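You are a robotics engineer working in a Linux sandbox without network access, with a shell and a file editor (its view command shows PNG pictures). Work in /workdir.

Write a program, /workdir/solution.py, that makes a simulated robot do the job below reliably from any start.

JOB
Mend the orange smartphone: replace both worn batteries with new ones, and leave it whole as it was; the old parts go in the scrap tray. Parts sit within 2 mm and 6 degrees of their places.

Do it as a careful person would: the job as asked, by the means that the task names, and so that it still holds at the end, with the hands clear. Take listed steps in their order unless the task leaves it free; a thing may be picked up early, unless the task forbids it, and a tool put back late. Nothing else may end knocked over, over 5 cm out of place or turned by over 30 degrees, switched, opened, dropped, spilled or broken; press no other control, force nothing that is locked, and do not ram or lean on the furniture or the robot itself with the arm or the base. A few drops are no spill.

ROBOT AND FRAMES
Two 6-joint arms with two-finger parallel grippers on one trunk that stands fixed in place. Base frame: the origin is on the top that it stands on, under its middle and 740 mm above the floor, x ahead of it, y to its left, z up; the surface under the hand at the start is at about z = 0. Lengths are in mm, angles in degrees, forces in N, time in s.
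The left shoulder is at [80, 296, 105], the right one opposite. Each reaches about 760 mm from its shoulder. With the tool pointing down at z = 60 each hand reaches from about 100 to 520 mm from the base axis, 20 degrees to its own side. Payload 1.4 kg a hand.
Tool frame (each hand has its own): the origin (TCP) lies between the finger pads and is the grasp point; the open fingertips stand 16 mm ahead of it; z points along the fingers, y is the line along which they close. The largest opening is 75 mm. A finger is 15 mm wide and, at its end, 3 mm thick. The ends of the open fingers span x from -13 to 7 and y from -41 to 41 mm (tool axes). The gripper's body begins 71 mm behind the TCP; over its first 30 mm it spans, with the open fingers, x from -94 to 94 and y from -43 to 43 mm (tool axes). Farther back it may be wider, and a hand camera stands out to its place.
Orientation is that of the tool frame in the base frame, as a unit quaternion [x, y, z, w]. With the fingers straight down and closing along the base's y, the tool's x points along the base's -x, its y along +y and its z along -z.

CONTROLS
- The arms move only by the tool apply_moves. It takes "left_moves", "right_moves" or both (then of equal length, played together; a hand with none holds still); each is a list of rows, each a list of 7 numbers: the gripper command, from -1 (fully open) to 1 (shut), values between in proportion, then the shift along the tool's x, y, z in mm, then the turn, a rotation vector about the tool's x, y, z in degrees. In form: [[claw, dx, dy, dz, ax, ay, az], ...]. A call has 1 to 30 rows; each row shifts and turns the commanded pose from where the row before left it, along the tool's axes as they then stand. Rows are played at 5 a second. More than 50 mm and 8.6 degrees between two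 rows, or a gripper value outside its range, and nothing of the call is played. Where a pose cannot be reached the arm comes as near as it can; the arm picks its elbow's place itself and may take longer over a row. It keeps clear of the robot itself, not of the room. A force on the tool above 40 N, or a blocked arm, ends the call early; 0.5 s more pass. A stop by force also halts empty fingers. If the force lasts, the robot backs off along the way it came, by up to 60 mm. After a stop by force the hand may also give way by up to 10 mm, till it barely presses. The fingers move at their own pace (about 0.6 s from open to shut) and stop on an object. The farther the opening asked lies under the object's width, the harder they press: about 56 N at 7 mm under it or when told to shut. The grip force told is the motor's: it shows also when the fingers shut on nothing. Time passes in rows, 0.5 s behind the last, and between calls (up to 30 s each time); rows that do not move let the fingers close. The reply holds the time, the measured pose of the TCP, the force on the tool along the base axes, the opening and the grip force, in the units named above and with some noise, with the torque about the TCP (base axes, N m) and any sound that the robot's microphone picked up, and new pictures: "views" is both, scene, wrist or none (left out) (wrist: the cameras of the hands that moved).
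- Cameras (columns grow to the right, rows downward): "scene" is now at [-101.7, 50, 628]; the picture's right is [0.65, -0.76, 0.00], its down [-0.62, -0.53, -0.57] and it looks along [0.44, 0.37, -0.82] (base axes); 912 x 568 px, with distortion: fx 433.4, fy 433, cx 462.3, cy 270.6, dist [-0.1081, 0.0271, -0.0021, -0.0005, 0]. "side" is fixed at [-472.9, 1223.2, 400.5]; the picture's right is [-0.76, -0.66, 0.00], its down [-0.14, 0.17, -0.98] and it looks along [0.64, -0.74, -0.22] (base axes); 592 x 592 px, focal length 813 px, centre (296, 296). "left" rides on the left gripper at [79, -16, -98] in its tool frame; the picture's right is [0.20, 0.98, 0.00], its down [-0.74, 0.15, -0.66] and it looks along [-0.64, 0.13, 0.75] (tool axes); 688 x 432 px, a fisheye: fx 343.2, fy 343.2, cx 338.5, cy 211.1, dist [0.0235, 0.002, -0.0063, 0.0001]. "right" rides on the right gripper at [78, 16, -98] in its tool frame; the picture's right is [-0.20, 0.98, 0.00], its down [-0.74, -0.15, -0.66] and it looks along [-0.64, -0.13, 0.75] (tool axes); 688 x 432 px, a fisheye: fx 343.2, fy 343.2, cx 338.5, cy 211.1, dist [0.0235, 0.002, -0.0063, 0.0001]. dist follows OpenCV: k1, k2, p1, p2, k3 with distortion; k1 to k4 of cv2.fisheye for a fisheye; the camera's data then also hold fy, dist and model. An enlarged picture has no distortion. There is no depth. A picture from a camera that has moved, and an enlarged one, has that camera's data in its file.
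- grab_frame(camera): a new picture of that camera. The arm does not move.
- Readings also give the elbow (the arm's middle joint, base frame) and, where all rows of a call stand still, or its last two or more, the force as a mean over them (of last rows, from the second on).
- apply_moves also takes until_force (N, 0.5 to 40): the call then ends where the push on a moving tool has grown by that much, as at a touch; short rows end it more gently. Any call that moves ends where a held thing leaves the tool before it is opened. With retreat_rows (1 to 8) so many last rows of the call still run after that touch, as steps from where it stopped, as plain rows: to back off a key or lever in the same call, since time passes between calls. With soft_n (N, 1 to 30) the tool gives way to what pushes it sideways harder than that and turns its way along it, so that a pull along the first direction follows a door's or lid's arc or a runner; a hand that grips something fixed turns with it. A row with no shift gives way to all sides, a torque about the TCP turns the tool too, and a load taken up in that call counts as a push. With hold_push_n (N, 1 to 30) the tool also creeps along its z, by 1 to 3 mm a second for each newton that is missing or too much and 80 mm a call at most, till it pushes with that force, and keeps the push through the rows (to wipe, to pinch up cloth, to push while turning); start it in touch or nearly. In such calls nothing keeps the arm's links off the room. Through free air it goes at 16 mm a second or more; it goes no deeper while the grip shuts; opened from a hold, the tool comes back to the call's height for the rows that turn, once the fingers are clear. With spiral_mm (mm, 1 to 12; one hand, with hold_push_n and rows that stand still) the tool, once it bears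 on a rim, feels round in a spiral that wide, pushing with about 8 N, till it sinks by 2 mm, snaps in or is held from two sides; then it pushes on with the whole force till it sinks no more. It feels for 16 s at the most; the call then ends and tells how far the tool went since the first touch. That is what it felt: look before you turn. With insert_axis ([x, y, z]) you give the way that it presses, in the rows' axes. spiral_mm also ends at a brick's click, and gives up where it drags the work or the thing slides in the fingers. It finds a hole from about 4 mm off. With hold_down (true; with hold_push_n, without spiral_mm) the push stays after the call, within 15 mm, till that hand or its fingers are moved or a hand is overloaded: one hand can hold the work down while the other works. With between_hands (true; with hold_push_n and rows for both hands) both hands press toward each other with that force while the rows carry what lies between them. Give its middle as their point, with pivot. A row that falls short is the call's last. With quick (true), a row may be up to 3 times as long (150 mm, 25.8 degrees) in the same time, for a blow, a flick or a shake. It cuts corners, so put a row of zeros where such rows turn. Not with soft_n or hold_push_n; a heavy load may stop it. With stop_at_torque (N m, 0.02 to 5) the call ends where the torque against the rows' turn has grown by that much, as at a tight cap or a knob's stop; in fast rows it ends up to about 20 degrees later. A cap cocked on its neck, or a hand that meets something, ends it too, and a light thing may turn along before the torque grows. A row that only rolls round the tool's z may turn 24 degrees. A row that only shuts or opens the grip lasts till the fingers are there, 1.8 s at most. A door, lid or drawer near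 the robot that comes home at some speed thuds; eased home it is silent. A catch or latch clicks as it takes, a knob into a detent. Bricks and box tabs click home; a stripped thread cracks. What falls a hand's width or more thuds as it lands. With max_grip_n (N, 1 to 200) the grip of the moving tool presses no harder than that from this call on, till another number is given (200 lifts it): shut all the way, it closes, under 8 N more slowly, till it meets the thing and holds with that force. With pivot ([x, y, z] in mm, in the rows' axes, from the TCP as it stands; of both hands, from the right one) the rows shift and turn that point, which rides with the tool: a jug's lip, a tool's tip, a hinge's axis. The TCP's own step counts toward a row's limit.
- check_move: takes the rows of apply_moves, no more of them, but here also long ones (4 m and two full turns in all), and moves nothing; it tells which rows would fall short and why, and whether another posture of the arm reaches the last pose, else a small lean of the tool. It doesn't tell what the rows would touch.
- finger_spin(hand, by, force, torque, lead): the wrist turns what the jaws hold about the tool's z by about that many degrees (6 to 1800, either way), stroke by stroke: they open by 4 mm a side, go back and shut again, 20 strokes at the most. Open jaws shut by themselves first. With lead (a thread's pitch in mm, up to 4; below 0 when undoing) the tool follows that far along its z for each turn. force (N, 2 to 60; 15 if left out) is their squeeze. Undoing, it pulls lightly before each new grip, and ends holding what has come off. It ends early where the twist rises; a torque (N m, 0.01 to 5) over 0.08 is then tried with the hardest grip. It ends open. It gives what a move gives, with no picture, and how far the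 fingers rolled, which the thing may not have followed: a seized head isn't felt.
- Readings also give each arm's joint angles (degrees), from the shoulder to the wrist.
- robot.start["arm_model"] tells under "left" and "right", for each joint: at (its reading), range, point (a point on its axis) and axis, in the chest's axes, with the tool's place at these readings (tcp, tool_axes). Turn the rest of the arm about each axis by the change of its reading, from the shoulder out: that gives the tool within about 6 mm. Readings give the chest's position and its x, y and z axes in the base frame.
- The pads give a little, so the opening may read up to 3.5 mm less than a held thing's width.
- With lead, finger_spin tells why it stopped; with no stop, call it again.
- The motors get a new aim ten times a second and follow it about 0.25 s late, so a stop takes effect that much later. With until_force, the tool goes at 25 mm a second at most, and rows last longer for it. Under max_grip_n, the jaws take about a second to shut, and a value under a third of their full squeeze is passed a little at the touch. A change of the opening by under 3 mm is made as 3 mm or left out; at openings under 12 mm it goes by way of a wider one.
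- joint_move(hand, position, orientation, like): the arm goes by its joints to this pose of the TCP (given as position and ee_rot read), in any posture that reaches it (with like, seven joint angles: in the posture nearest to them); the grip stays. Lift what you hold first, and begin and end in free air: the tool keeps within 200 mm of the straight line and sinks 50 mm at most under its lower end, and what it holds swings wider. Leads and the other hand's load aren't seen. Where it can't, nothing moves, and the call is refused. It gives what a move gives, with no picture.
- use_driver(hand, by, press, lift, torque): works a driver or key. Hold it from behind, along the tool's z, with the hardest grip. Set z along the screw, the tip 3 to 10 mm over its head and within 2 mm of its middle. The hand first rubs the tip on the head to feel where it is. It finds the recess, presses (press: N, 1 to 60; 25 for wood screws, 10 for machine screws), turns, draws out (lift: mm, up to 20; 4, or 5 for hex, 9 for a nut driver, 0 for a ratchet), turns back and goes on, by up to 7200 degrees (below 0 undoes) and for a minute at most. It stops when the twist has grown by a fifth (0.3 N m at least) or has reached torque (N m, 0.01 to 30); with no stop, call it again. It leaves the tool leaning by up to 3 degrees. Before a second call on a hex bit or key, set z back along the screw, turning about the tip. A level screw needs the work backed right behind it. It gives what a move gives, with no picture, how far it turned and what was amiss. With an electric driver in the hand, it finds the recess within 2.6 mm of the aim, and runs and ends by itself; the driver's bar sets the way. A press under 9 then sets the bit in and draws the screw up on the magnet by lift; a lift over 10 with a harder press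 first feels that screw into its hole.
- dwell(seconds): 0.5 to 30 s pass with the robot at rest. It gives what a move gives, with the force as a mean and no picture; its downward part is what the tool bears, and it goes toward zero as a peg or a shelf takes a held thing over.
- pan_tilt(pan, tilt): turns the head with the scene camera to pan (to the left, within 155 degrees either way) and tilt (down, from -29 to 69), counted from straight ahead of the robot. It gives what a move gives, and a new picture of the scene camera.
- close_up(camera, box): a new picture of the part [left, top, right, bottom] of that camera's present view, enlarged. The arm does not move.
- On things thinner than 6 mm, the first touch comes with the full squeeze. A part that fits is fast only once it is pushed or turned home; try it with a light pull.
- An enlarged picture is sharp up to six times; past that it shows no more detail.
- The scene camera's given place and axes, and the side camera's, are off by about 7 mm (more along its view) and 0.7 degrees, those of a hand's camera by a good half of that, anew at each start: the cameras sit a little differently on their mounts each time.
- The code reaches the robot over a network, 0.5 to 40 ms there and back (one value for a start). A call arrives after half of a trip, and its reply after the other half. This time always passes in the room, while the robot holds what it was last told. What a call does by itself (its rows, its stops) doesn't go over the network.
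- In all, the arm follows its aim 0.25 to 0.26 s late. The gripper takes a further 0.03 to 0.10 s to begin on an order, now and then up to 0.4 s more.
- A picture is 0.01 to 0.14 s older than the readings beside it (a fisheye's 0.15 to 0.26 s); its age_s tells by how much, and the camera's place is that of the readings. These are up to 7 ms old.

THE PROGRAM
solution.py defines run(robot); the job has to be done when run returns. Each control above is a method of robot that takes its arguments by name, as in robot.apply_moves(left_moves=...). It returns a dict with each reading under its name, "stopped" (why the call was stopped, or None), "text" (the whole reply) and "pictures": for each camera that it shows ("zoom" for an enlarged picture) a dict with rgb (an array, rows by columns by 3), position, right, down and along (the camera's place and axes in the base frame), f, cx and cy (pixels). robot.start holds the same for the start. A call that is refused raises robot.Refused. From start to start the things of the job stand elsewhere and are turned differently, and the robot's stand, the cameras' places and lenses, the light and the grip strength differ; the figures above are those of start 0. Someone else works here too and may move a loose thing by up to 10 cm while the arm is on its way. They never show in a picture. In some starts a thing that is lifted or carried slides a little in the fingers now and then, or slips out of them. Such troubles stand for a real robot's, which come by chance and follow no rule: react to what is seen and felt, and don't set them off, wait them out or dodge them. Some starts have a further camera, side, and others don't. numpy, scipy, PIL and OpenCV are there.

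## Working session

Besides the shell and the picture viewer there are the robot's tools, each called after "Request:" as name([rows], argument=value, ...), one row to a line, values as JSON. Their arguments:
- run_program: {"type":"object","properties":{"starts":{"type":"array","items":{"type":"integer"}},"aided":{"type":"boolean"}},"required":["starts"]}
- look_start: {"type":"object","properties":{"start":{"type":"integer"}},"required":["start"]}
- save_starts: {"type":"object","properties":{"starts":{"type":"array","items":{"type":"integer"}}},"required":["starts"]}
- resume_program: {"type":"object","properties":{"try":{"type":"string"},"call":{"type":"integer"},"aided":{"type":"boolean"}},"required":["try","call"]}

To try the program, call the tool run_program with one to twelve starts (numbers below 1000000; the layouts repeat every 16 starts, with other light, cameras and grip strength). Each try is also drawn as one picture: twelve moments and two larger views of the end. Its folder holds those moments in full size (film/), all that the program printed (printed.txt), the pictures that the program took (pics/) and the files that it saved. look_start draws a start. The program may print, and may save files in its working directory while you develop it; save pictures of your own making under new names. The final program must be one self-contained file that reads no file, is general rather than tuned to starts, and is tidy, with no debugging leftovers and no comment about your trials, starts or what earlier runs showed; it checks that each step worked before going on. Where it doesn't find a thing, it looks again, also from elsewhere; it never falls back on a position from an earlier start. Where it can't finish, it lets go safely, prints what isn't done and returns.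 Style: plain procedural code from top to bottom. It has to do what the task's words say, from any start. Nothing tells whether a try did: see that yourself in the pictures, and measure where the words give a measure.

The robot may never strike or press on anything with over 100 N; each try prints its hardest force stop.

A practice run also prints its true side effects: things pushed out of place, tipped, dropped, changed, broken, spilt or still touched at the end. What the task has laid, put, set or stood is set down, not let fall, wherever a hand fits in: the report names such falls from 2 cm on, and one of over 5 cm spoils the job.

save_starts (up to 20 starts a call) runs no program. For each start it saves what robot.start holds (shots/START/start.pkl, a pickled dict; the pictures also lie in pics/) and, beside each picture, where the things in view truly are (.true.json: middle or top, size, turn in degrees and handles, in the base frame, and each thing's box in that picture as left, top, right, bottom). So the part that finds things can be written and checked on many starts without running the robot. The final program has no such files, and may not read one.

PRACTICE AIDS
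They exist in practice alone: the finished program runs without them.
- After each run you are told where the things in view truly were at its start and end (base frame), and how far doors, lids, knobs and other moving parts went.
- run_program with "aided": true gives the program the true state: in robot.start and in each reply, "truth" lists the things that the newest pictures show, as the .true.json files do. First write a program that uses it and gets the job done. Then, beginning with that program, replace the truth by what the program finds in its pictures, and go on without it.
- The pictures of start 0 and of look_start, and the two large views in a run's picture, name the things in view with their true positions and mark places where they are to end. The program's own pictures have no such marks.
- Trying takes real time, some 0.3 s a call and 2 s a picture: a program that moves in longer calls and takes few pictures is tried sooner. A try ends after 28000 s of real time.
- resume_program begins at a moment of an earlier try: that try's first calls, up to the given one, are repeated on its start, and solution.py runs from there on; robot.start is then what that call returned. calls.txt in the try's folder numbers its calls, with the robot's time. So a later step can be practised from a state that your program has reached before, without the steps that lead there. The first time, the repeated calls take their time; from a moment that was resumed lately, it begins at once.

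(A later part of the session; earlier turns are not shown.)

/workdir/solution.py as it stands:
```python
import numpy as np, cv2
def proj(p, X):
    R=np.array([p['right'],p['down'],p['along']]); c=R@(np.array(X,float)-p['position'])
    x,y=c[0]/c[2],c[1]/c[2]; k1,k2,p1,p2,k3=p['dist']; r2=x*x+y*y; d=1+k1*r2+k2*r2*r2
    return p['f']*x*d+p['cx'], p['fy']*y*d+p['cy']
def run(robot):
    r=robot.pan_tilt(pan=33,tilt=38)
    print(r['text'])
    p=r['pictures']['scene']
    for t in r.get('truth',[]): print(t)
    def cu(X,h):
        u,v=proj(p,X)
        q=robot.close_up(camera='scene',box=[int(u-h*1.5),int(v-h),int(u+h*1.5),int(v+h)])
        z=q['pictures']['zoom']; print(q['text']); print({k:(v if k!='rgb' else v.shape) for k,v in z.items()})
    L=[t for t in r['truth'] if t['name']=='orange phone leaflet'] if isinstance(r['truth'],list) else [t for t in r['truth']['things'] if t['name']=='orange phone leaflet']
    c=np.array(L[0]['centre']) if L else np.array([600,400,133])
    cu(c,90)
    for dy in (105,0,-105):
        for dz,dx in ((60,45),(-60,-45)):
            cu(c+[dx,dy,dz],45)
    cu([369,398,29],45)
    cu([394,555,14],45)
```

```bash
cd /workdir; ls -R runs/002_start1; head -c 3000 runs/002_start1/printed.txt; cat runs/002_start1/calls.txt
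```

```text
runs/002_start1:
calls.txt
film
film.png
pics
printed.txt
solution.py

runs/002_start1/film:
00_0s.png
01_0s.png
02_0s.png
03_1s.png
04_1s.png
05_1s.png
06_1s.png
07_1s.png
08_1s.png
09_2s.png
10_2s.png
11_2s.png

runs/002_start1/pics:
000_left.json
000_left.png
000_right.json
000_right.png
000_scene.json
000_scene.png
000_side.json
000_side.png
001_scene.json
001_scene.png
002_zoom.json
002_zoom.png
003_zoom.json
003_zoom.png
004_zoom.json
004_zoom.png
005_zoom.json
005_zoom.png
006_zoom.json
006_zoom.png
007_zoom.json
007_zoom.png
008_zoom.json
008_zoom.png
009_zoom.json
009_zoom.png
010_zoom.json
010_zoom.png
clock: 1.3
left_position: [188.7, 627.8, 120.0]
left_ee_rot: [0.0, 1.0, 0.007, -0.003]
left_wrist_force: [0.2, -0.1, 0.5]
left_ft_torque: [0.0, 0.01, 0.03]
left_gripper_width: 75.0
left_grip_force: 0.0
left_joint angles: [-61.9, 21.3, 0.0, 80.4, 77.7, 90.6, -61.9]
left_elbow: [115.1, 401.9, 351.0]
right_position: [394.1, -296.6, 123.9]
right_ee_rot: [0.0, 1.0, 0.002, -0.016]
right_wrist_force: [-0.1, -0.1, 0.0]
right_ft_torque: [-0.01, 0.01, 0.0]
right_gripper_width: 75.0
right_grip_force: 0.0
right_joint angles: [0.4, 25.7, 0.0, 73.6, 82.6, 89.8, 0.4]
right_elbow: [193.9, -298.9, 342.9]
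chest position: [-0.1, 0.0, 105.0]
chest axes: [[1.0, 0.0, 0.0], [0.0, 1.0, 0.0], [0.0, 0.0, 1.0]]
head pan, tilt: [33.1, 38.0]
{'name': 'blue battery', 'centre': [433.0, 562.0, 14.0], 'size': [30.0, 40.0, 7.0], 'yaw': -81.0, 'tilt': 0, 'foot_top_z': [10.0, 17.0]}
{'name': 'blue battery', 'centre': [354.0, 549.0, 14.0], 'size': [30.0, 40.0, 7.0], 'yaw': -81.0, 'tilt': 0, 'foot_top_z': [10.0, 17.0]}
{'name': 'phone cover', 'centre': [369.0, 398.0, 29.0], 'size': [132.0, 58.0, 10.0], 'yaw': -90.0, 'tilt': 0, 'foot_top_z': [24.0, 34.0]}
{'name': 'scrap tray', 'top': [399.0, 213.0, 4.0], 'size': [92.0, 122.0], 'yaw': -90.0}
{'name': 'black work mat', 'centre': [404.0, -138.0, 2.0], 'size': [210.0, 180.0, 3.0], 'yaw': -90.0, 'tilt': 0, 'foot_top_z': [0.0, 3.0]}
{'name': 'power bank cover', 'centre': [454.0, -138.0, 10.0], 'size': [178.0, 47.0, 13.0], 'yaw': -90.0, 'tilt': 0, 'foot_top_z': [3.0, 16.0]}
{'name': 'power bank case', 'centre': [362.0, -138.0, 10.0], 'size': [178.0, 47.0, 13.0], 'yaw': -90.0, 'tilt': 0, 'foot_top_z': [3.0, 16.0]}
{'name': 'green parts mat', 'centre': [394.0, 555.0, 5.0], 'size': [90.0, 160.0, 10.0], 'yaw': -81.0, 'tilt': 0, 'foot_top_z': [0.0, 10.0]}
{'name': 'power bank leaflet', 'centre': [633.0, -138.0, 133.0], 'size': [420.0, 193.0, 265.0], 'yaw': -90.0, 'tilt': 0, 'foot_top_z': [0.0, 265.0]}
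{'name': 'charger board', 'centre': [365.0, 42.0, 14.0], 'size': [25.0, 36.0, 7.0], 'yaw': -90.0, 'tilt': 0, 'foot_top_z': [10.0, 17.0]}
{'name': 'charge display', 'centre': [439.0, 42.0, 14.0], 'size': [12.0, 24.0, 8.0], 'yaw': -90.0, 'tilt': 0, 'foot_top_z': [10.0, 18.0]}
{'name': 'small parts mat', 'centre': [399.0, 42.0, 5.0], 'size': [80.0, 150.0, 10.0], 'yaw': -90.0, 'tilt': 0, 'foot_top_z': [0.0, 10.0]}
3.10 times; it has an f, cx and cy of its own
{'position': array([-82.3,  50.6, 653.3]), 'right': array([ 0.5459, -0.8378,  0.    ]), 'down': array([-0.5156, -0.336 , -0.7882]), 'along': array([ 0.6603,  0.4303, -0.6155]), 'f': 1353.7, 'cx': 334.0, 'cy': 376.4, 'age_s': 0.038, 'rgb': (572, 912, 3)}
6.27 times; it has an f, cx and cy of its own
{'position': array([-82.3,  50.6, 653.3]), 'right': array([ 0.546 , -0.8378,  0.    ]), 'down': array([-0.5156, -0.336 , -0.7882]), 'along': array([ 0.6604,  0.4303, -0.6154]), 'f': 2732.9, 'cx': 410.0, 'cy': 763.6, 'age_s': 0.044, 'rgb': (572, 912, 3)}
6.32 times; it has an f, cx and cy of its own
{'po1 1.3 s pan_tilt
2 1.3 s close_up
3 1.4 s close_up
4 1.4 s close_up
5 1.5 s close_up
6 1.5 s close_up
7 1.6 s close_up
8 1.6 s close_up
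9 1.7 s close_up
10 1.7 s close_up
```

View /workdir/runs/002_start1/pics/002_zoom.png

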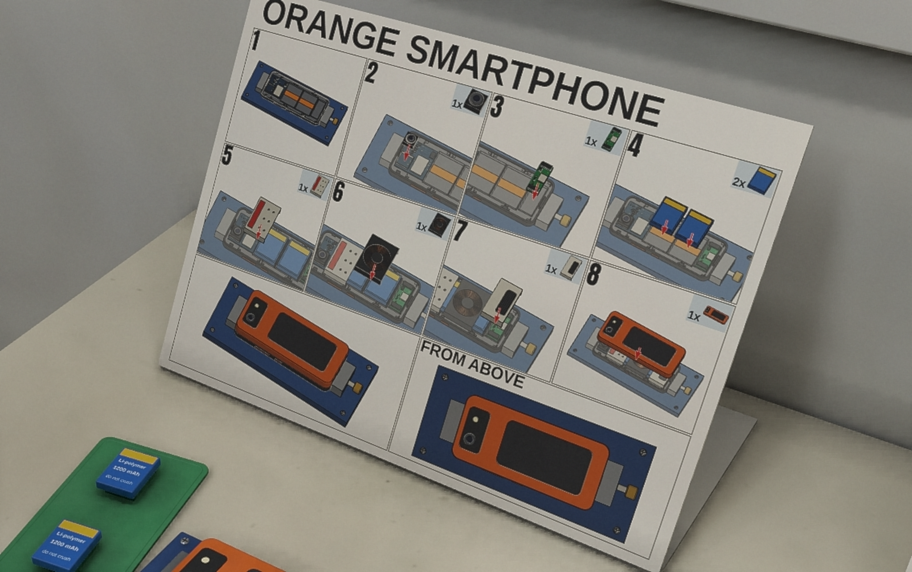

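View /workdir/runs/002_start1/pics/003_zoom.png

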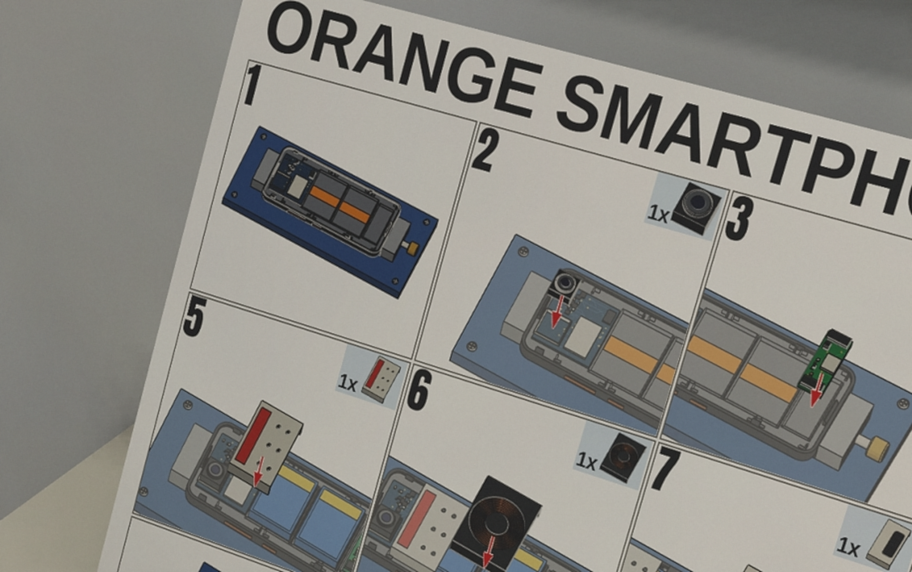

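View /workdir/runs/002_start1/pics/009_zoom.png

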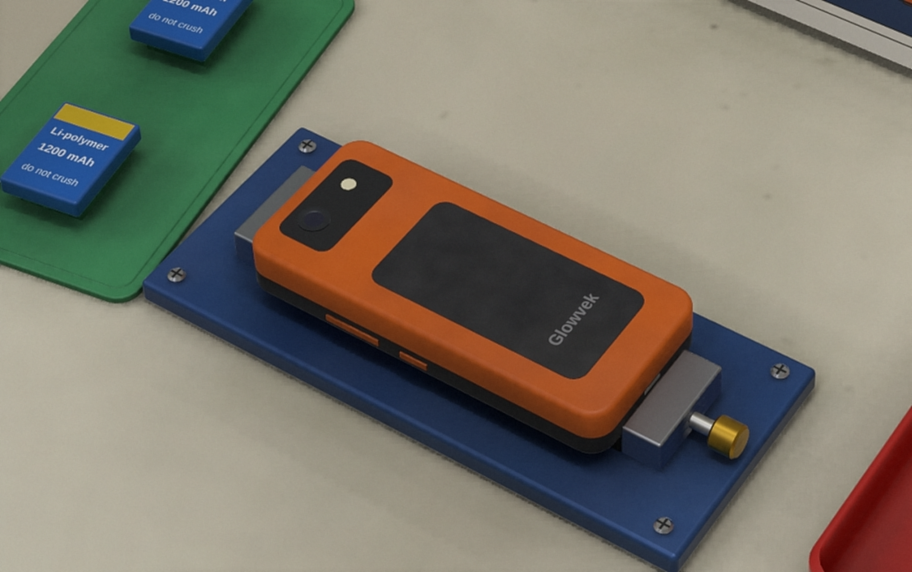

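View /workdir/runs/002_start1/pics/010_zoom.png

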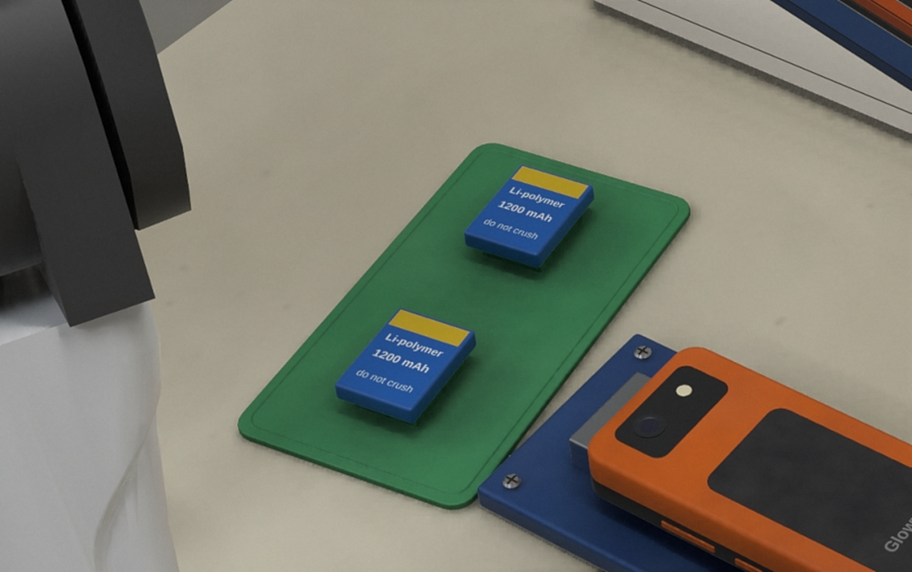

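View /workdir/runs/002_start1/pics/005_zoom.png

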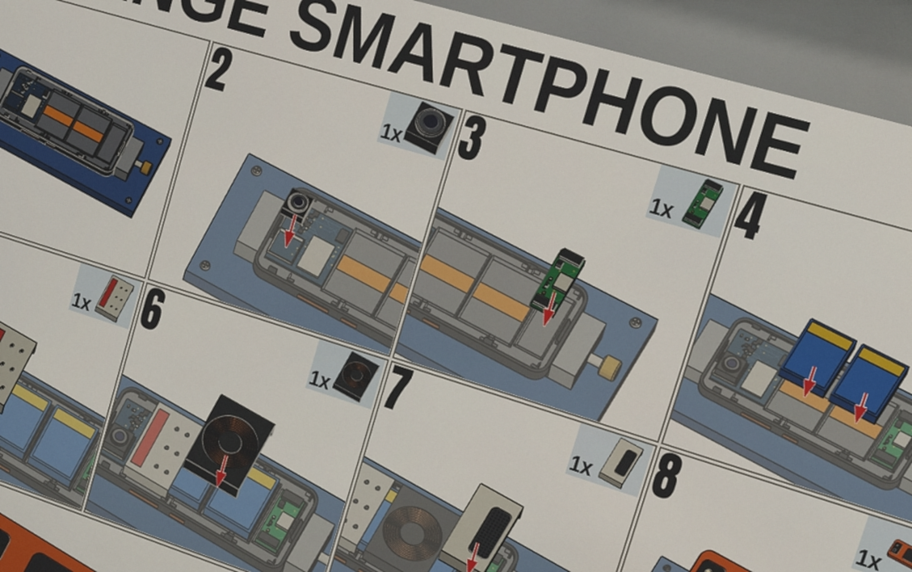

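View /workdir/runs/002_start1/pics/007_zoom.png

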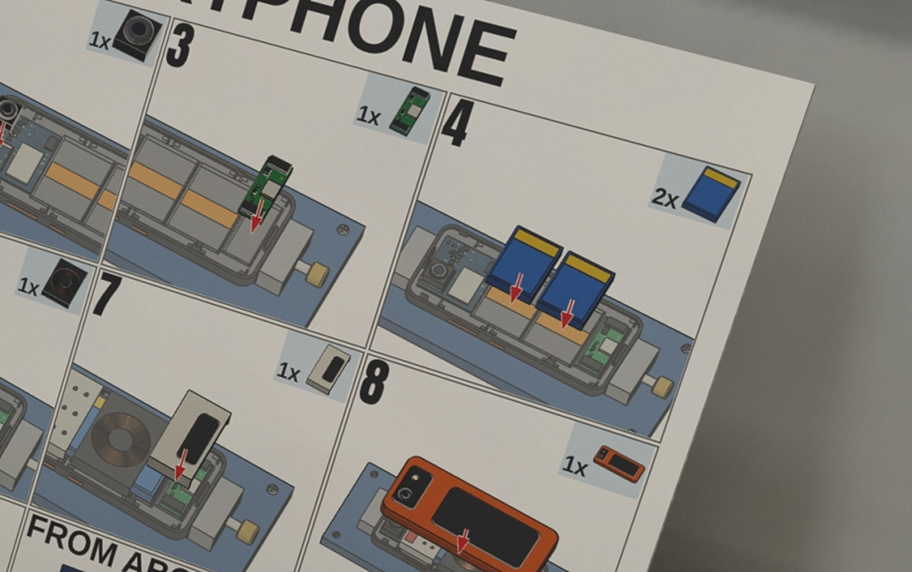

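View /workdir/runs/002_start1/pics/006_zoom.png

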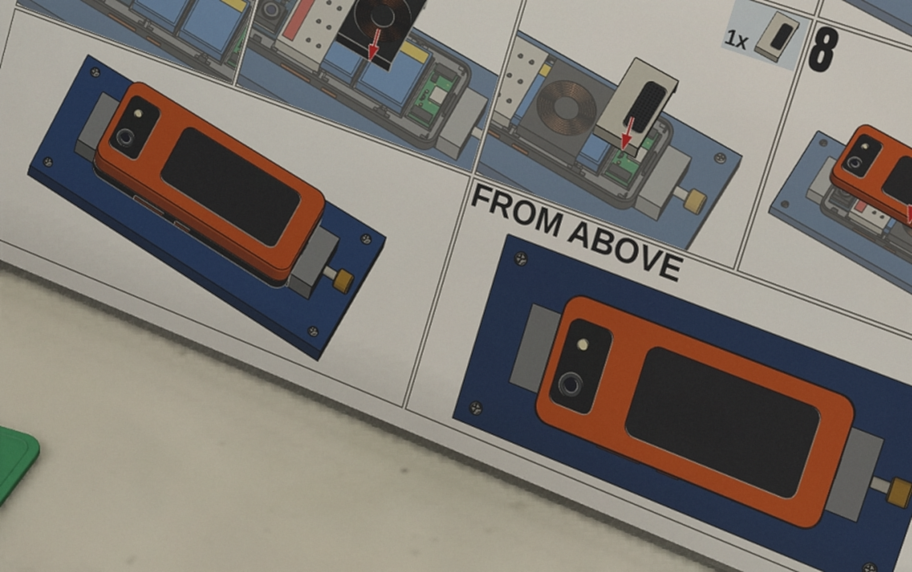

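View /workdir/runs/002_start1/film.png

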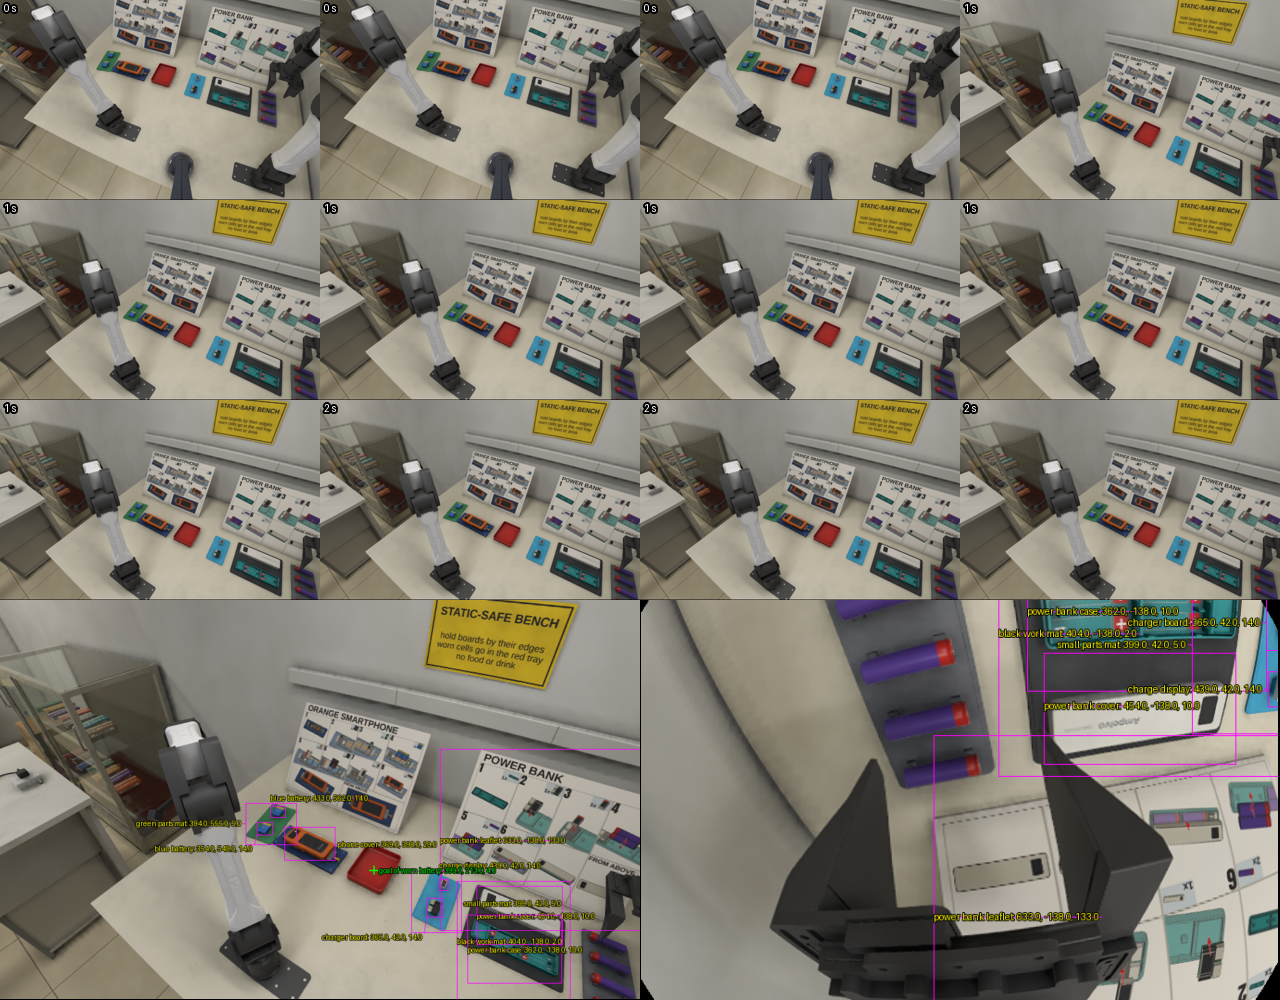

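```bash
cd /workdir; python3 -c "
import json,glob,pickle
for s in range(16):
    th={}
    for f in glob.glob(f'shots/{s}/pics/*.true.json'):
        for t in json.load(open(f))['things']:
            if 'centre' in t: th[t['name']]=t
    d=pickle.load(open(f'shots/{s}/start.pkl','rb'))
    g=lambda n: (th[n]['centre'][:2],th[n]['yaw']) if n in th else None
    p=d['pictures']
    print(s,d['left_position'],'ph',g('phone cover'),'mat',g('green parts mat'),'leaf',g('orange phone leaflet'),'tray',g('scrap tray'), p['scene']['f'],p['left']['f'],p['left']['rgb'].shape,p['left']['cx'],p['left']['dist'])
"
```

```text
0 [387.8, 220.6, 124.4] ph ([269.0, 348.0], -90.0) mat ([230.0, 511.0], -75.0) leaf ([488.0, 445.0], -91.0) tray ([299.0, 163.0], -90.0) 433.4 343.2 (432, 688, 3) 338.5 [ 0.0235  0.002  -0.0063  0.0001]
1 [188.5, 627.8, 120.0] ph ([369.0, 398.0], -90.0) mat ([394.0, 555.0], -81.0) leaf None tray None 436.1 343.2 (432, 688, 3) 338.5 [ 0.0235  0.002  -0.0063  0.0001]
2 [397.2, 296.5, 116.3] ph ([319.0, 348.0], -90.0) mat ([214.0, 534.0], -119.0) leaf ([570.0, 381.0], -90.0) tray ([349.0, 163.0], -90.0) 440.3 343.2 (432, 688, 3) 338.5 [ 0.0235  0.002  -0.0063  0.0001]
3 [397.2, 297.1, 123.4] ph ([319.0, 348.0], -90.0) mat ([241.0, 552.0], -93.0) leaf ([559.0, 286.0], -87.0) tray ([349.0, 163.0], -90.0) 415.5 343.2 (432, 688, 3) 338.5 [ 0.0235  0.002  -0.0063  0.0001]
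4 [188.7, 627.8, 116.6] ph ([269.0, 398.0], -90.0) mat ([168.0, 590.0], -68.0) leaf ([524.0, 422.0], -84.0) tray ([299.0, 213.0], -90.0) 424.4 343.2 (432, 688, 3) 338.5 [ 0.0235  0.002  -0.0063  0.0001]
5 [397.0, 296.8, 122.4] ph ([319.0, 348.0], -90.0) mat ([268.0, 556.0], -114.0) leaf ([553.0, 287.0], -91.0) tray ([349.0, 163.0], -90.0) 482.5 343.2 (432, 688, 3) 338.5 [ 0.0235  0.002  -0.0063  0.0001]
6 [188.5, 628.3, 116.1] ph ([319.0, 398.0], -90.0) mat ([334.0, 553.0], -101.0) leaf None tray None 448.7 343.2 (432, 688, 3) 338.5 [ 0.0235  0.002  -0.0063  0.0001]
7 [396.2, 296.6, 117.2] ph ([269.0, 348.0], -90.0) mat ([266.0, 579.0], -115.0) leaf ([530.0, 418.0], -85.0) tray ([299.0, 163.0], -90.0) 506.2 343.2 (432, 688, 3) 338.5 [ 0.0235  0.002  -0.0063  0.0001]
8 [398.0, 296.5, 104.5] ph ([369.0, 348.0], -90.0) mat ([376.0, 581.0], -117.0) leaf ([634.0, 327.0], -86.0) tray ([399.0, 163.0], -90.0) 479.8 343.2 (432, 688, 3) 338.5 [ 0.0235  0.002  -0.0063  0.0001]
9 [396.6, 296.6, 133.5] ph ([319.0, 348.0], -90.0) mat ([278.0, 515.0], -90.0) leaf ([584.0, 379.0], -93.0) tray ([349.0, 163.0], -90.0) 412.0 343.2 (432, 688, 3) 338.5 [ 0.0235  0.002  -0.0063  0.0001]
10 [399.0, 296.3, 113.0] ph ([319.0, 398.0], -90.0) mat ([221.0, 572.0], -99.0) leaf ([558.0, 354.0], -84.0) tray ([349.0, 213.0], -90.0) 523.5 343.2 (432, 688, 3) 338.5 [ 0.0235  0.002  -0.0063  0.0001]
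11 [396.5, 296.6, 124.1] ph ([369.0, 348.0], -90.0) mat ([259.0, 539.0], -64.0) leaf ([598.0, 277.0], -87.0) tray ([399.0, 163.0], -90.0) 536.8 343.2 (432, 688, 3) 338.5 [ 0.0235  0.002  -0.0063  0.0001]
12 [395.2, 296.7, 117.3] ph ([319.0, 348.0], -90.0) mat ([320.0, 507.0], -79.0) leaf ([568.0, 331.0], -95.0) tray ([349.0, 163.0], -90.0) 466.0 343.2 (432, 688, 3) 338.5 [ 0.0235  0.002  -0.0063  0.0001]
13 [397.2, 296.5, 116.6] ph ([269.0, 348.0], -90.0) mat ([266.0, 526.0], -69.0) leaf ([512.0, 407.0], -83.0) tray ([299.0, 163.0], -90.0) 458.9 343.2 (432, 688, 3) 338.5 [ 0.0235  0.002  -0.0063  0.0001]
14 [396.7, 296.4, 110.0] ph ([319.0, 348.0], -90.0) mat ([323.0, 519.0], -111.0) leaf ([539.0, 294.0], -90.0) tray ([349.0, 163.0], -90.0) 513.9 343.2 (432, 688, 3) 338.5 [ 0.0235  0.002  -0.0063  0.0001]
15 [188.4, 625.4, 118.0] ph ([369.0, 398.0], -90.0) mat ([353.0, 584.0], -79.0) leaf None tray None 535.0 343.2 (432, 688, 3) 338.5 [ 0.0235  0.002  -0.0063  0.0001]
```

View /workdir/tmp/m2.png

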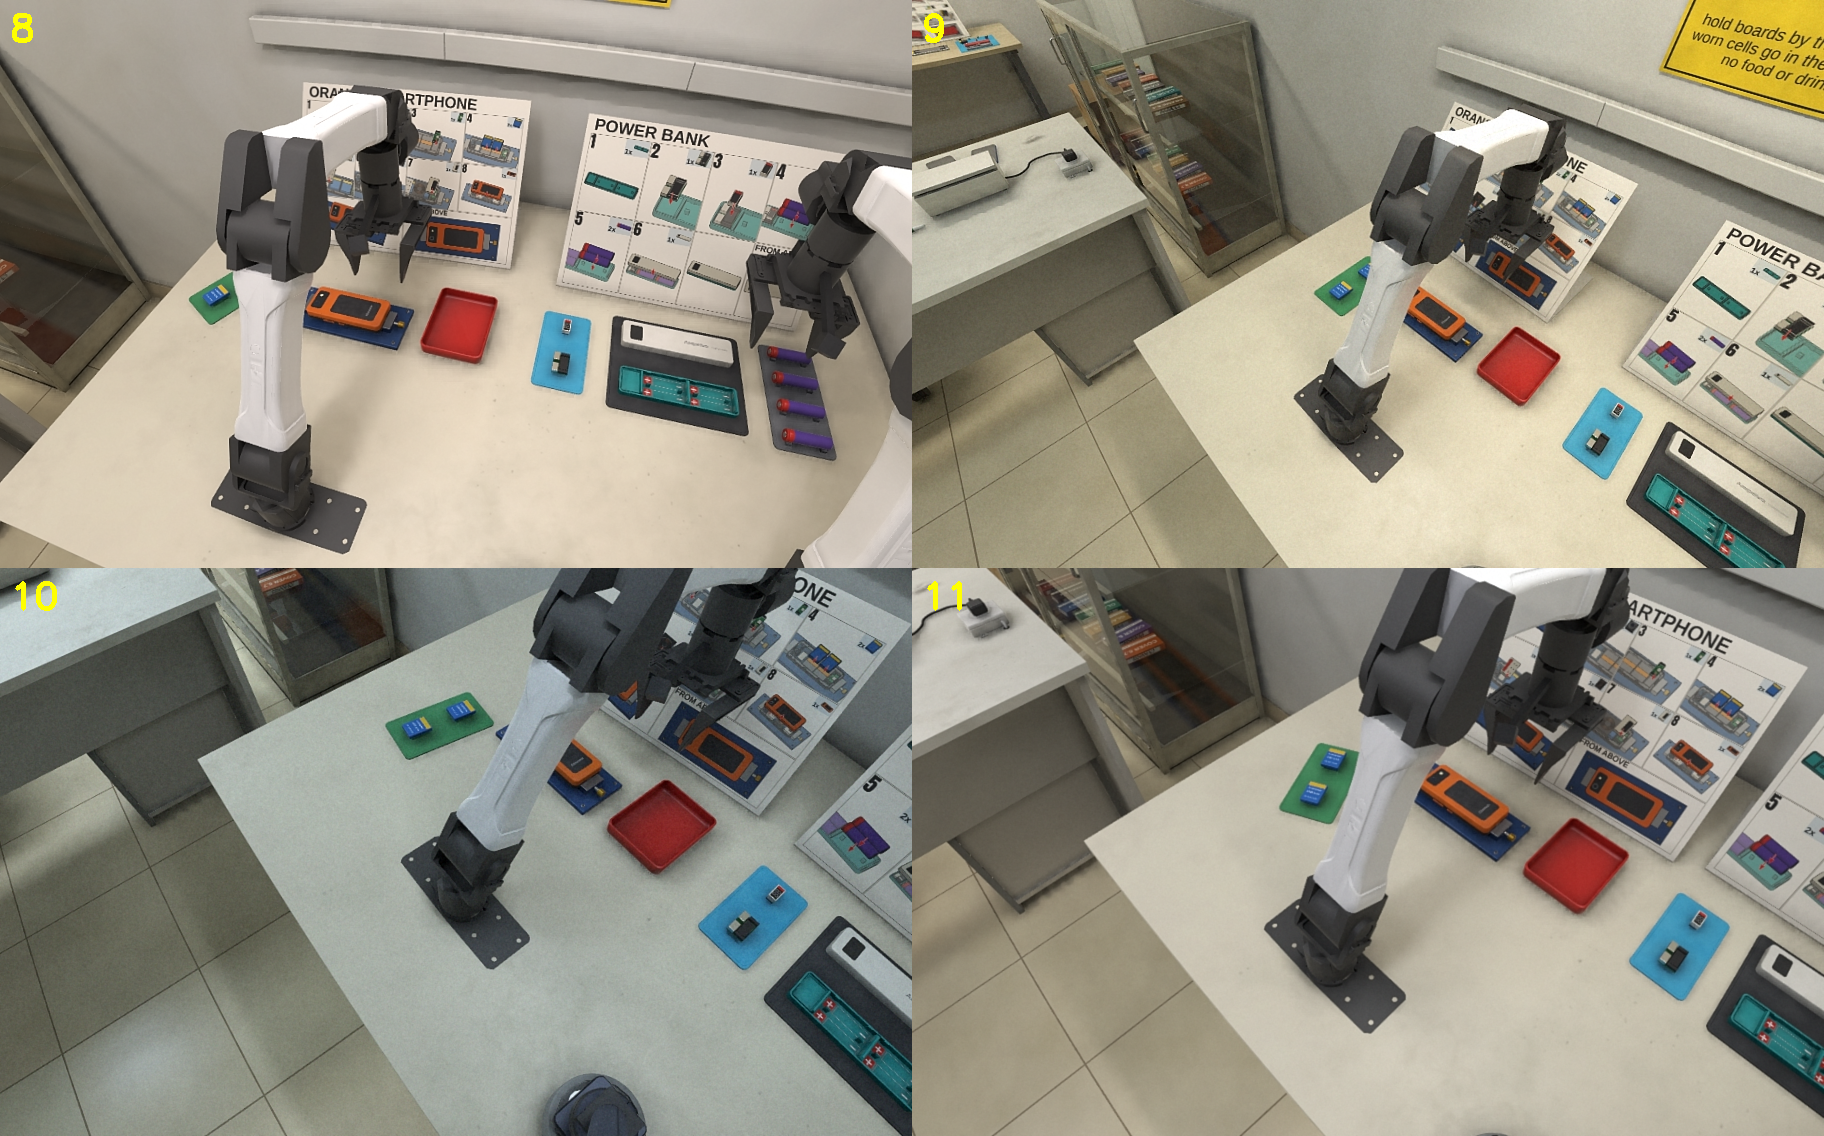

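```bash
cd /workdir; cat > lib0.py <<'E'
import numpy as np, cv2, pickle
from scipy.spatial.transform import Rotation as Rot
np.set_printoptions(precision=2,suppress=True,linewidth=200)
class S: pass
def upd(r):
    if 'left_position' in r:
        S.r=r; S.p=np.array(r['left_position']); S.R=Rot.from_quat(r['left_ee_rot']).as_matrix()
    return r
def down(psi,tx=0,ty=0):
    return Rot.from_euler('z',psi,degrees=True).as_matrix()@np.diag([-1.,1,-1])@Rot.from_rotvec([tx,ty,0],degrees=True).as_matrix()
def rows_for(p0,R0,p1,R1,claw,step=25,astep=7,n=None):
    rv=Rot.from_matrix(R0.T@R1).as_rotvec(degrees=True)
    if n is None: n=int(max(1,np.ceil(np.linalg.norm(p1-p0)/step),np.ceil(np.linalg.norm(rv)/astep)))
    rows=[];R=R0.copy()
    for i in range(n):
        d=R.T@(p1-p0)/n
        rows.append([claw]+[float(x) for x in d]+[float(x) for x in rv/n]); R=R@Rot.from_rotvec(rv/n,degrees=True).as_matrix()
    return rows
def show(tag,p=None,R=None):
    r=S.r
    s=f"{tag} t={r['clock']} p={S.p} w={r['left_gripper_width']} gf={r['left_grip_force']} F={r['left_wrist_force']} T={r['left_ft_torque']} st={r['stopped']}"
    if p is not None: s+=f" err={S.p-p} rerr={Rot.from_matrix(S.R@R.T).as_rotvec(degrees=True)}"
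    print(s)
def go(robot,p,R,claw=None,step=25,tag='go',n=None,**k):
    if claw is not None: S.claw=claw
    p=np.array(p,float)
    rows=rows_for(S.p,S.R,p,R,S.claw,step,n=n)
    upd(robot.apply_moves(left_moves=rows,**k)); show(tag,p,R)
    return S.r
def claw_for(w): return float(np.clip(1-2*w/75,-1,1))
E
cat > mk.sh <<'E'
#!/bin/bash
cat "$@" > solution.py
E
chmod +x mk.sh
cat > e1.py <<'E'
def run(robot):
    upd(robot.start); S.claw=-1; show('start')
    for i in range(3):
        upd(robot.apply_moves(left_moves=[[-1,0,0,0,0,0,0]])); show('zero')
    go(robot,[300,340,150],down(45))
    go(robot,[319,348,120],down(90))
    for i in range(2):
        upd(robot.apply_moves(left_moves=[[-1,0,0,0,0,0,0]])); show('zero')
    print(S.r['text'])
    robot.grab_frame(camera='left')
    for i in range(3): go(robot,[319,348,90],down(90))
    robot.grab_frame(camera='left')
    for i in range(3): go(robot,[319,348,70],down(90))
    robot.grab_frame(camera='left')
    robot.close_up(camera='left',box=[172,0,516,216])
    robot.grab_frame(camera='side')
    r=robot.grab_frame(camera='scene')
    for ax in range(3):
        for sg in (1,-1):
            for i in range(6):
                d=[0,0,0]; d[ax]=sg*1.0*(-1 if ax==2 else 1)
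                upd(robot.apply_moves(left_moves=[[-1]+d+[0,0,0]])); show(f'step{ax} {sg}')
    for w in (60,45,30,15,0):
        upd(robot.apply_moves(left_moves=[[claw_for(w),0,0,0,0,0,0]],views='wrist')); show(f'w{w}')
E
./mk.sh lib0.py e1.py
```

```text
(no output)
```

Request:
run_program(starts=[3], aided=true)

```text
start 3: the program ran to its end; ended at 42 s after 60 calls; force stops 0; side effects: none; picture: runs/003_start3/film.png
truly, at the start (base frame, mm): blue battery middle [281.0, 550.0, 14.0], turned -93.0 degrees; blue battery middle [201.0, 554.0, 14.0], turned -93.0 degrees; phone cover middle [319.0, 348.0, 29.0], turned -90.0 degrees; scrap tray top [349.0, 163.0, 4.0], turned -90.0 degrees; power bank cover middle [404.0, -188.0, 10.0], turned -90.0 degrees; orange phone leaflet middle [559.0, 286.0, 133.0], turned -87.0 degrees; black work mat middle [354.0, -188.0, 2.0], turned -90.0 degrees; scrap tray middle [349.0, 163.0, 11.0], turned -90.0 degrees; power bank case middle [312.0, -188.0, 10.0], turned -90.0 degrees; power bank leaflet middle [583.0, -188.0, 133.0], turned -90.0 degrees; charge display middle [389.0, -8.0, 14.0], turned -90.0 degrees; small parts mat middle [349.0, -8.0, 5.0], turned -90.0 degrees; charger board middle [315.0, -8.0, 14.0], turned -90.0 degrees; green parts mat middle [241.0, 552.0, 5.0], turned -93.0 degrees
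truly, at the end (base frame, mm): blue battery middle [281.0, 550.0, 14.0], turned -93.0 degrees; blue battery middle [201.0, 554.0, 14.0], turned -93.0 degrees; phone cover middle [319.0, 348.0, 29.0], turned -90.0 degrees; scrap tray top [349.0, 163.0, 4.0], turned -90.0 degrees; power bank cover middle [404.0, -188.0, 10.0], turned -90.0 degrees; black work mat middle [354.0, -188.0, 2.0], turned -90.0 degrees; power bank case middle [312.0, -188.0, 10.0], turned -90.0 degrees; scrap tray middle [349.0, 163.0, 11.0], turned -90.0 degrees; power bank leaflet middle [583.0, -188.0, 133.0], turned -90.0 degrees; green parts mat middle [241.0, 552.0, 5.0], turned -93.0 degrees; orange phone leaflet middle [559.0, 286.0, 133.0], turned -87.0 degrees; charge display middle [389.0, -8.0, 14.0], turned -90.0 degrees; small parts mat middle [349.0, -8.0, 5.0], turned -90.0 degrees; charger board middle [315.0, -8.0, 14.0], turned -90.0 degrees
, -0.01, 0.04] st=None
step1 1 t=24.2 p=[314.1 348.7  68.6] w=74.9 gf=0.0 F=[0.7, -0.4, 0.0] T=[0.0, 0.04, -0.01] st=None
step1 1 t=24.9 p=[313.9 348.3  68.5] w=74.9 gf=0.1 F=[1.0, 0.4, 0.7] T=[0.01, 0.02, 0.0] st=None
step1 -1 t=25.7 p=[313.9 348.4  68.6] w=74.9 gf=0.1 F=[0.1, 0.5, -1.1] T=[0.02, -0.01, 0.0] st=None
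step1 -1 t=26.4 p=[314.  348.2  68.6] w=74.9 gf=0.0 F=[0.2, -0.5, 0.4] T=[-0.01, 0.01, 0.02] st=None
step1 -1 t=27.1 p=[314.1 348.4  68.5] w=74.9 gf=0.0 F=[-0.5, 0.4, 0.4] T=[-0.02, -0.03, 0.02] st=None
step1 -1 t=27.8 p=[314.5 348.   68.2] w=74.9 gf=0.0 F=[-1.9, 0.1, -0.3] T=[0.01, -0.01, 0.02] st=None
step1 -1 t=28.5 p=[317.1 348.2  68.9] w=74.9 gf=0.0 F=[-1.4, 0.5, -0.4] T=[0.0, 0.0, -0.02] st=None
step1 -1 t=29.2 p=[316.9 348.3  69. ] w=74.9 gf=0.1 F=[-0.8, 0.6, 0.0] T=[0.02, 0.0, 0.0] st=None
step2 1 t=29.9 p=[317.2 348.3  69.6] w=74.9 gf=0.0 F=[-1.1, 0.8, -0.3] T=[0.0, 0.0, -0.01] st=None
step2 1 t=30.7 p=[317.8 348.8  70.2] w=74.9 gf=0.1 F=[-1.1, -0.3, -0.3] T=[0.02, -0.02, 0.01] st=None
step2 1 t=31.4 p=[318.9 349.2  71.8] w=74.9 gf=0.3 F=[0.1, -0.9, -0.5] T=[0.02, -0.03, 0.03] st=None
step2 1 t=32.1 p=[318.5 348.7  71.9] w=74.9 gf=0.1 F=[0.3, 0.7, -0.7] T=[-0.02, -0.03, -0.03] st=None
step2 1 t=32.8 p=[319.6 349.2  73.9] w=74.9 gf=0.0 F=[-0.8, -0.2, 0.2] T=[0.0, 0.01, -0.01] st=None
step2 1 t=33.5 p=[319.6 349.5  75.2] w=74.9 gf=0.2 F=[-0.5, 0.1, -0.9] T=[-0.01, 0.0, 0.03] st=None
step2 -1 t=34.2 p=[319.7 349.4  75.2] w=74.9 gf=0.2 F=[1.2, -0.4, 0.5] T=[0.01, -0.01, 0.0] st=None
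step2 -1 t=35.0 p=[319.7 349.3  75. ] w=74.9 gf=0.1 F=[0.7, 0.6, -0.2] T=[0.0, -0.02, 0.02] st=None
step2 -1 t=35.7 p=[319.9 349.9  73.8] w=74.9 gf=0.0 F=[-0.7, 0.5, 0.1] T=[0.01, 0.04, 0.01] st=None
step2 -1 t=36.4 p=[319.5 349.1  72.7] w=74.9 gf=0.0 F=[-0.6, 0.2, 0.8] T=[0.05, 0.03, 0.0] st=None
step2 -1 t=37.1 p=[318.8 349.   71.4] w=74.9 gf=0.0 F=[-0.1, -0.2, 0.1] T=[-0.01, -0.02, 0.01] st=None
step2 -1 t=37.8 p=[319.  349.1  70.4] w=74.9 gf=0.0 F=[-0.1, 0.2, 0.3] T=[-0.02, 0.0, 0.0] st=None
w60 t=38.7 p=[319.1 349.3  70. ] w=60.1 gf=0.0 F=[0.5, -0.7, -0.4] T=[-0.02, 0.01, 0.01] st=None
w45 t=39.7 p=[318.7 349.   69.6] w=44.9 gf=0.1 F=[0.0, -0.1, 0.5] T=[0.03, -0.01, 0.02] st=None
w30 t=40.6 p=[318.7 349.2  69.5] w=30.0 gf=0.0 F=[0.0, 1.2, 1.0] T=[0.0, 0.0, 0.0] st=None
w15 t=41.5 p=[318.8 348.8  69.5] w=14.9 gf=0.0 F=[0.9, 1.3, 0.7] T=[0.01, -0.01, 0.02] st=None
w0 t=42.4 p=[318.7 349.   69.5] w=0.0 gf=39.3 F=[-0.1, 0.6, 0.5] T=[0.03, -0.02, 0.0] st=None
```

```bash
cd /workdir; head -62 runs/003_start3/printed.txt; ls runs/003_start3/pics | grep png
```

```text
start t=0.0 p=[397.2 297.1 123.4] w=74.9 gf=0.1 F=[0.5, -0.4, 0.2] T=[-0.02, 0.0, 0.02] st=None
zero t=0.8 p=[397.3 296.9 123.4] w=74.9 gf=0.0 F=[-0.4, -0.6, -0.8] T=[0.04, 0.04, 0.0] st=None
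zero t=1.5 p=[397.3 296.9 123.4] w=74.9 gf=0.1 F=[-0.2, 0.0, 0.4] T=[0.0, -0.03, -0.02] st=None
zero t=2.2 p=[397.3 296.9 123.4] w=74.9 gf=0.1 F=[-0.1, 0.4, -0.6] T=[0.01, 0.0, 0.04] st=None
go t=4.1 p=[302.8 339.4 149.9] w=74.9 gf=0.1 F=[0.7, 0.5, 0.9] T=[0.03, 0.01, 0.01] st=None err=[ 2.8 -0.6 -0.1] rerr=[ 0.15 -0.06 -0.23]
go t=6.0 p=[315.9 348.7 120.3] w=74.9 gf=0.0 F=[1.0, 0.4, 1.4] T=[0.0, -0.03, 0.01] st=None err=[-3.1  0.7  0.3] rerr=[-0.08  0.41 -0.16]
zero t=6.7 p=[315.8 348.6 120.3] w=74.9 gf=0.1 F=[0.8, -0.1, 0.7] T=[-0.02, 0.0, -0.03] st=None
zero t=7.5 p=[315.8 348.6 120.3] w=74.9 gf=0.0 F=[1.4, 0.0, 0.0] T=[-0.01, 0.0, -0.01] st=None
clock: 7.5
left_position: [315.8, 348.6, 120.3]
left_ee_rot: [-0.706, 0.708, 0.002, -0.003]
left_wrist_force: [1.4, 0.0, 0.0]
left_mean force: [0.57, 0.1, 0.4]
left_ft_torque: [-0.01, 0.0, -0.01]
left_gripper_width: 74.9
left_grip_force: 0.0
left_joint angles: [-19.8, 0.4, 0.0, 105.2, 74.8, 90.0, 69.9]
left_elbow: [81.0, 306.8, 368.9]
right_position: [397.3, -296.4, 122.1]
right_ee_rot: [0.0, 1.0, 0.002, -0.011]
right_wrist_force: [-0.4, 0.0, 0.8]
right_mean force: [0.02, 0.14, -0.23]
right_ft_torque: [0.02, -0.05, 0.01]
right_gripper_width: 74.9
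right_grip_force: 0.0
right_joint angles: [0.4, 25.9, 0.0, 73.6, 81.8, 89.7, 0.4]
right_elbow: [195.0, -298.8, 342.9]
left joints allow a turn about the tool's z of: [200.0, -40.0]
chest position: [-0.1, -0.0, 105.1]
chest axes: [[1.0, 0.0, 0.0], [0.0, 1.0, 0.0], [0.0, 0.0, 1.0]]
head pan, tilt: [53.2, 62.3]
go t=8.4 p=[320.  348.5  92.2] w=74.9 gf=0.1 F=[0.5, 0.4, -0.1] T=[-0.01, 0.04, -0.01] st=None err=[1.  0.5 2.2] rerr=[ 0.16 -0.65  0.08]
go t=9.1 p=[318.8 347.9  89.3] w=74.9 gf=0.0 F=[0.2, -0.1, -0.3] T=[0.0, -0.01, -0.01] st=None err=[-0.2 -0.1 -0.7] rerr=[0.   0.16 0.49]
go t=9.8 p=[318.  346.9  88.2] w=74.9 gf=0.0 F=[0.9, 0.4, 1.1] T=[0.01, 0.04, 0.01] st=None err=[-1.  -1.1 -1.8] rerr=[-0.16  0.16  0.16]
go t=10.5 p=[318.9 347.5  72.1] w=74.9 gf=0.1 F=[0.4, -0.1, 0.3] T=[-0.02, 0.0, 0.0] st=None err=[-0.1 -0.5  2.1] rerr=[ 0.08 -0.24 -0.16]
go t=11.3 p=[320.  348.3  69. ] w=74.9 gf=0.1 F=[-0.9, 0.0, -0.1] T=[-0.03, 0.02, 0.03] st=None err=[ 1.   0.3 -1. ] rerr=[ 0.08 -0.24 -0.08]
go t=12.0 p=[318.6 347.6  67.7] w=74.9 gf=0.1 F=[-0.9, -0.8, -0.8] T=[0.0, 0.0, 0.01] st=None err=[-0.4 -0.4 -2.3] rerr=[-0.08  0.57  0.  ]
step0 1 t=12.8 p=[319.3 347.1  68.5] w=74.9 gf=0.0 F=[0.5, -0.1, 0.8] T=[0.01, 0.02, 0.01] st=None
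step0 1 t=13.5 p=[318.8 346.4  68.5] w=74.9 gf=0.0 F=[-0.4, 0.5, -0.2] T=[-0.03, 0.01, -0.02] st=None
step0 1 t=14.2 p=[319.2 345.9  68.4] w=74.9 gf=0.0 F=[-0.5, -0.1, -0.1] T=[0.0, 0.05, 0.0] st=None
step0 1 t=14.9 p=[319.4 345.2  68.5] w=74.9 gf=0.1 F=[-0.9, 0.0, -0.6] T=[0.01, -0.01, -0.02] st=None
step0 1 t=15.6 p=[319.6 344.6  68.3] w=74.9 gf=0.1 F=[-0.1, 0.0, -0.2] T=[-0.03, -0.01, -0.01] st=None
step0 1 t=16.4 p=[319.6 343.8  68.5] w=74.9 gf=0.1 F=[0.3, 0.2, -1.2] T=[0.02, 0.05, -0.01] st=None
step0 -1 t=17.1 p=[319.5 343.8  68.6] w=74.9 gf=0.1 F=[0.2, 0.3, -0.3] T=[0.01, 0.0, -0.01] st=None
step0 -1 t=17.8 p=[319.3 344.3  68.6] w=74.9 gf=0.0 F=[-0.4, 0.2, -0.3] T=[-0.04, 0.01, 0.01] st=None
step0 -1 t=18.5 p=[319.1 345.1  68.4] w=74.9 gf=0.1 F=[-0.8, -1.3, -0.1] T=[0.01, -0.02, 0.0] st=None
step0 -1 t=19.2 p=[319.1 346.6  68.6] w=74.9 gf=0.0 F=[-0.6, -0.7, -0.1] T=[0.0, -0.01, 0.02] st=None
step0 -1 t=19.9 p=[319.5 347.6  69.4] w=74.9 gf=0.1 F=[-0.4, 0.3, 0.8] T=[0.0, 0.0, 0.01] st=None
step0 -1 t=20.6 p=[319.  348.1  69.6] w=74.9 gf=0.1 F=[-0.2, -0.9, -0.3] T=[0.0, 0.03, -0.02] st=None
step1 1 t=21.4 p=[318.9 348.7  69.6] w=74.9 gf=0.1 F=[1.1, 0.5, -0.2] T=[-0.01, 0.02, 0.03] st=None
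step1 1 t=22.1 p=[318.  349.   69.1] w=74.9 gf=0.1 F=[0.1, 0.0, 0.0] T=[0.01, -0.02, 0.01] st=None
step1 1 t=22.8 p=[318.  349.   69.1] w=74.9 gf=0.0 F=[1.8, 0.1, 0.4] T=[0.02, -0.01, -0.01] st=None
step1 1 t=23.5 p=[315.6 348.7  68.9] w=74.9 gf=0.0 F=[0.3, 0.3, 0.1] T=[0.0, -0.01, 0.04] st=None
step1 1 t=24.2 p=[314.1 348.7  68.6] w=74.9 gf=0.0 F=[0.7, -0.4, 0.0] T=[0.0, 0.04, -0.01] st=None
step1 1 t=24.9 p=[313.9 348.3  68.5] w=74.9 gf=0.1 F=[1.0, 0.4, 0.7] T=[0.01, 0.02, 0.0] st=None
step1 -1 t=25.7 p=[313.9 348.4  68.6] w=74.9 gf=0.1 F=[0.1, 0.5, -1.1] T=[0.02, -0.01, 0.0] st=None
step1 -1 t=26.4 p=[314.  348.2  68.6] w=74.9 gf=0.0 F=[0.2, -0.5, 0.4] T=[-0.01, 0.01, 0.02] st=None
step1 -1 t=27.1 p=[314.1 348.4  68.5] w=74.9 gf=0.0 F=[-0.5, 0.4, 0.4] T=[-0.02, -0.03, 0.02] st=None
step1 -1 t=27.8 p=[314.5 348.   68.2] w=74.9 gf=0.0 F=[-1.9, 0.1, -0.3] T=[0.01, -0.01, 0.02] st=None
step1 -1 t=28.5 p=[317.1 348.2  68.9] w=74.9 gf=0.0 F=[-1.4, 0.5, -0.4] T=[0.0, 0.0, -0.02] st=None
step1 -1 t=29.2 p=[316.9 348.3  69. ] w=74.9 gf=0.1 F=[-0.8, 0.6, 0.0] T=[0.02, 0.0, 0.0] st=None
step2 1 t=29.9 p=[317.2 348.3  69.6] w=74.9 gf=0.0 F=[-1.1, 0.8, -0.3] T=[0.0, 0.0, -0.01] st=None
000_left.png
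000_right.png
000_scene.png
000_side.png
009_left.png
013_left.png
018_left.png
019_zoom.png
020_side.png
021_scene.png
063_left.png
064_left.png
065_left.png
066_left.png
067_left.png
```

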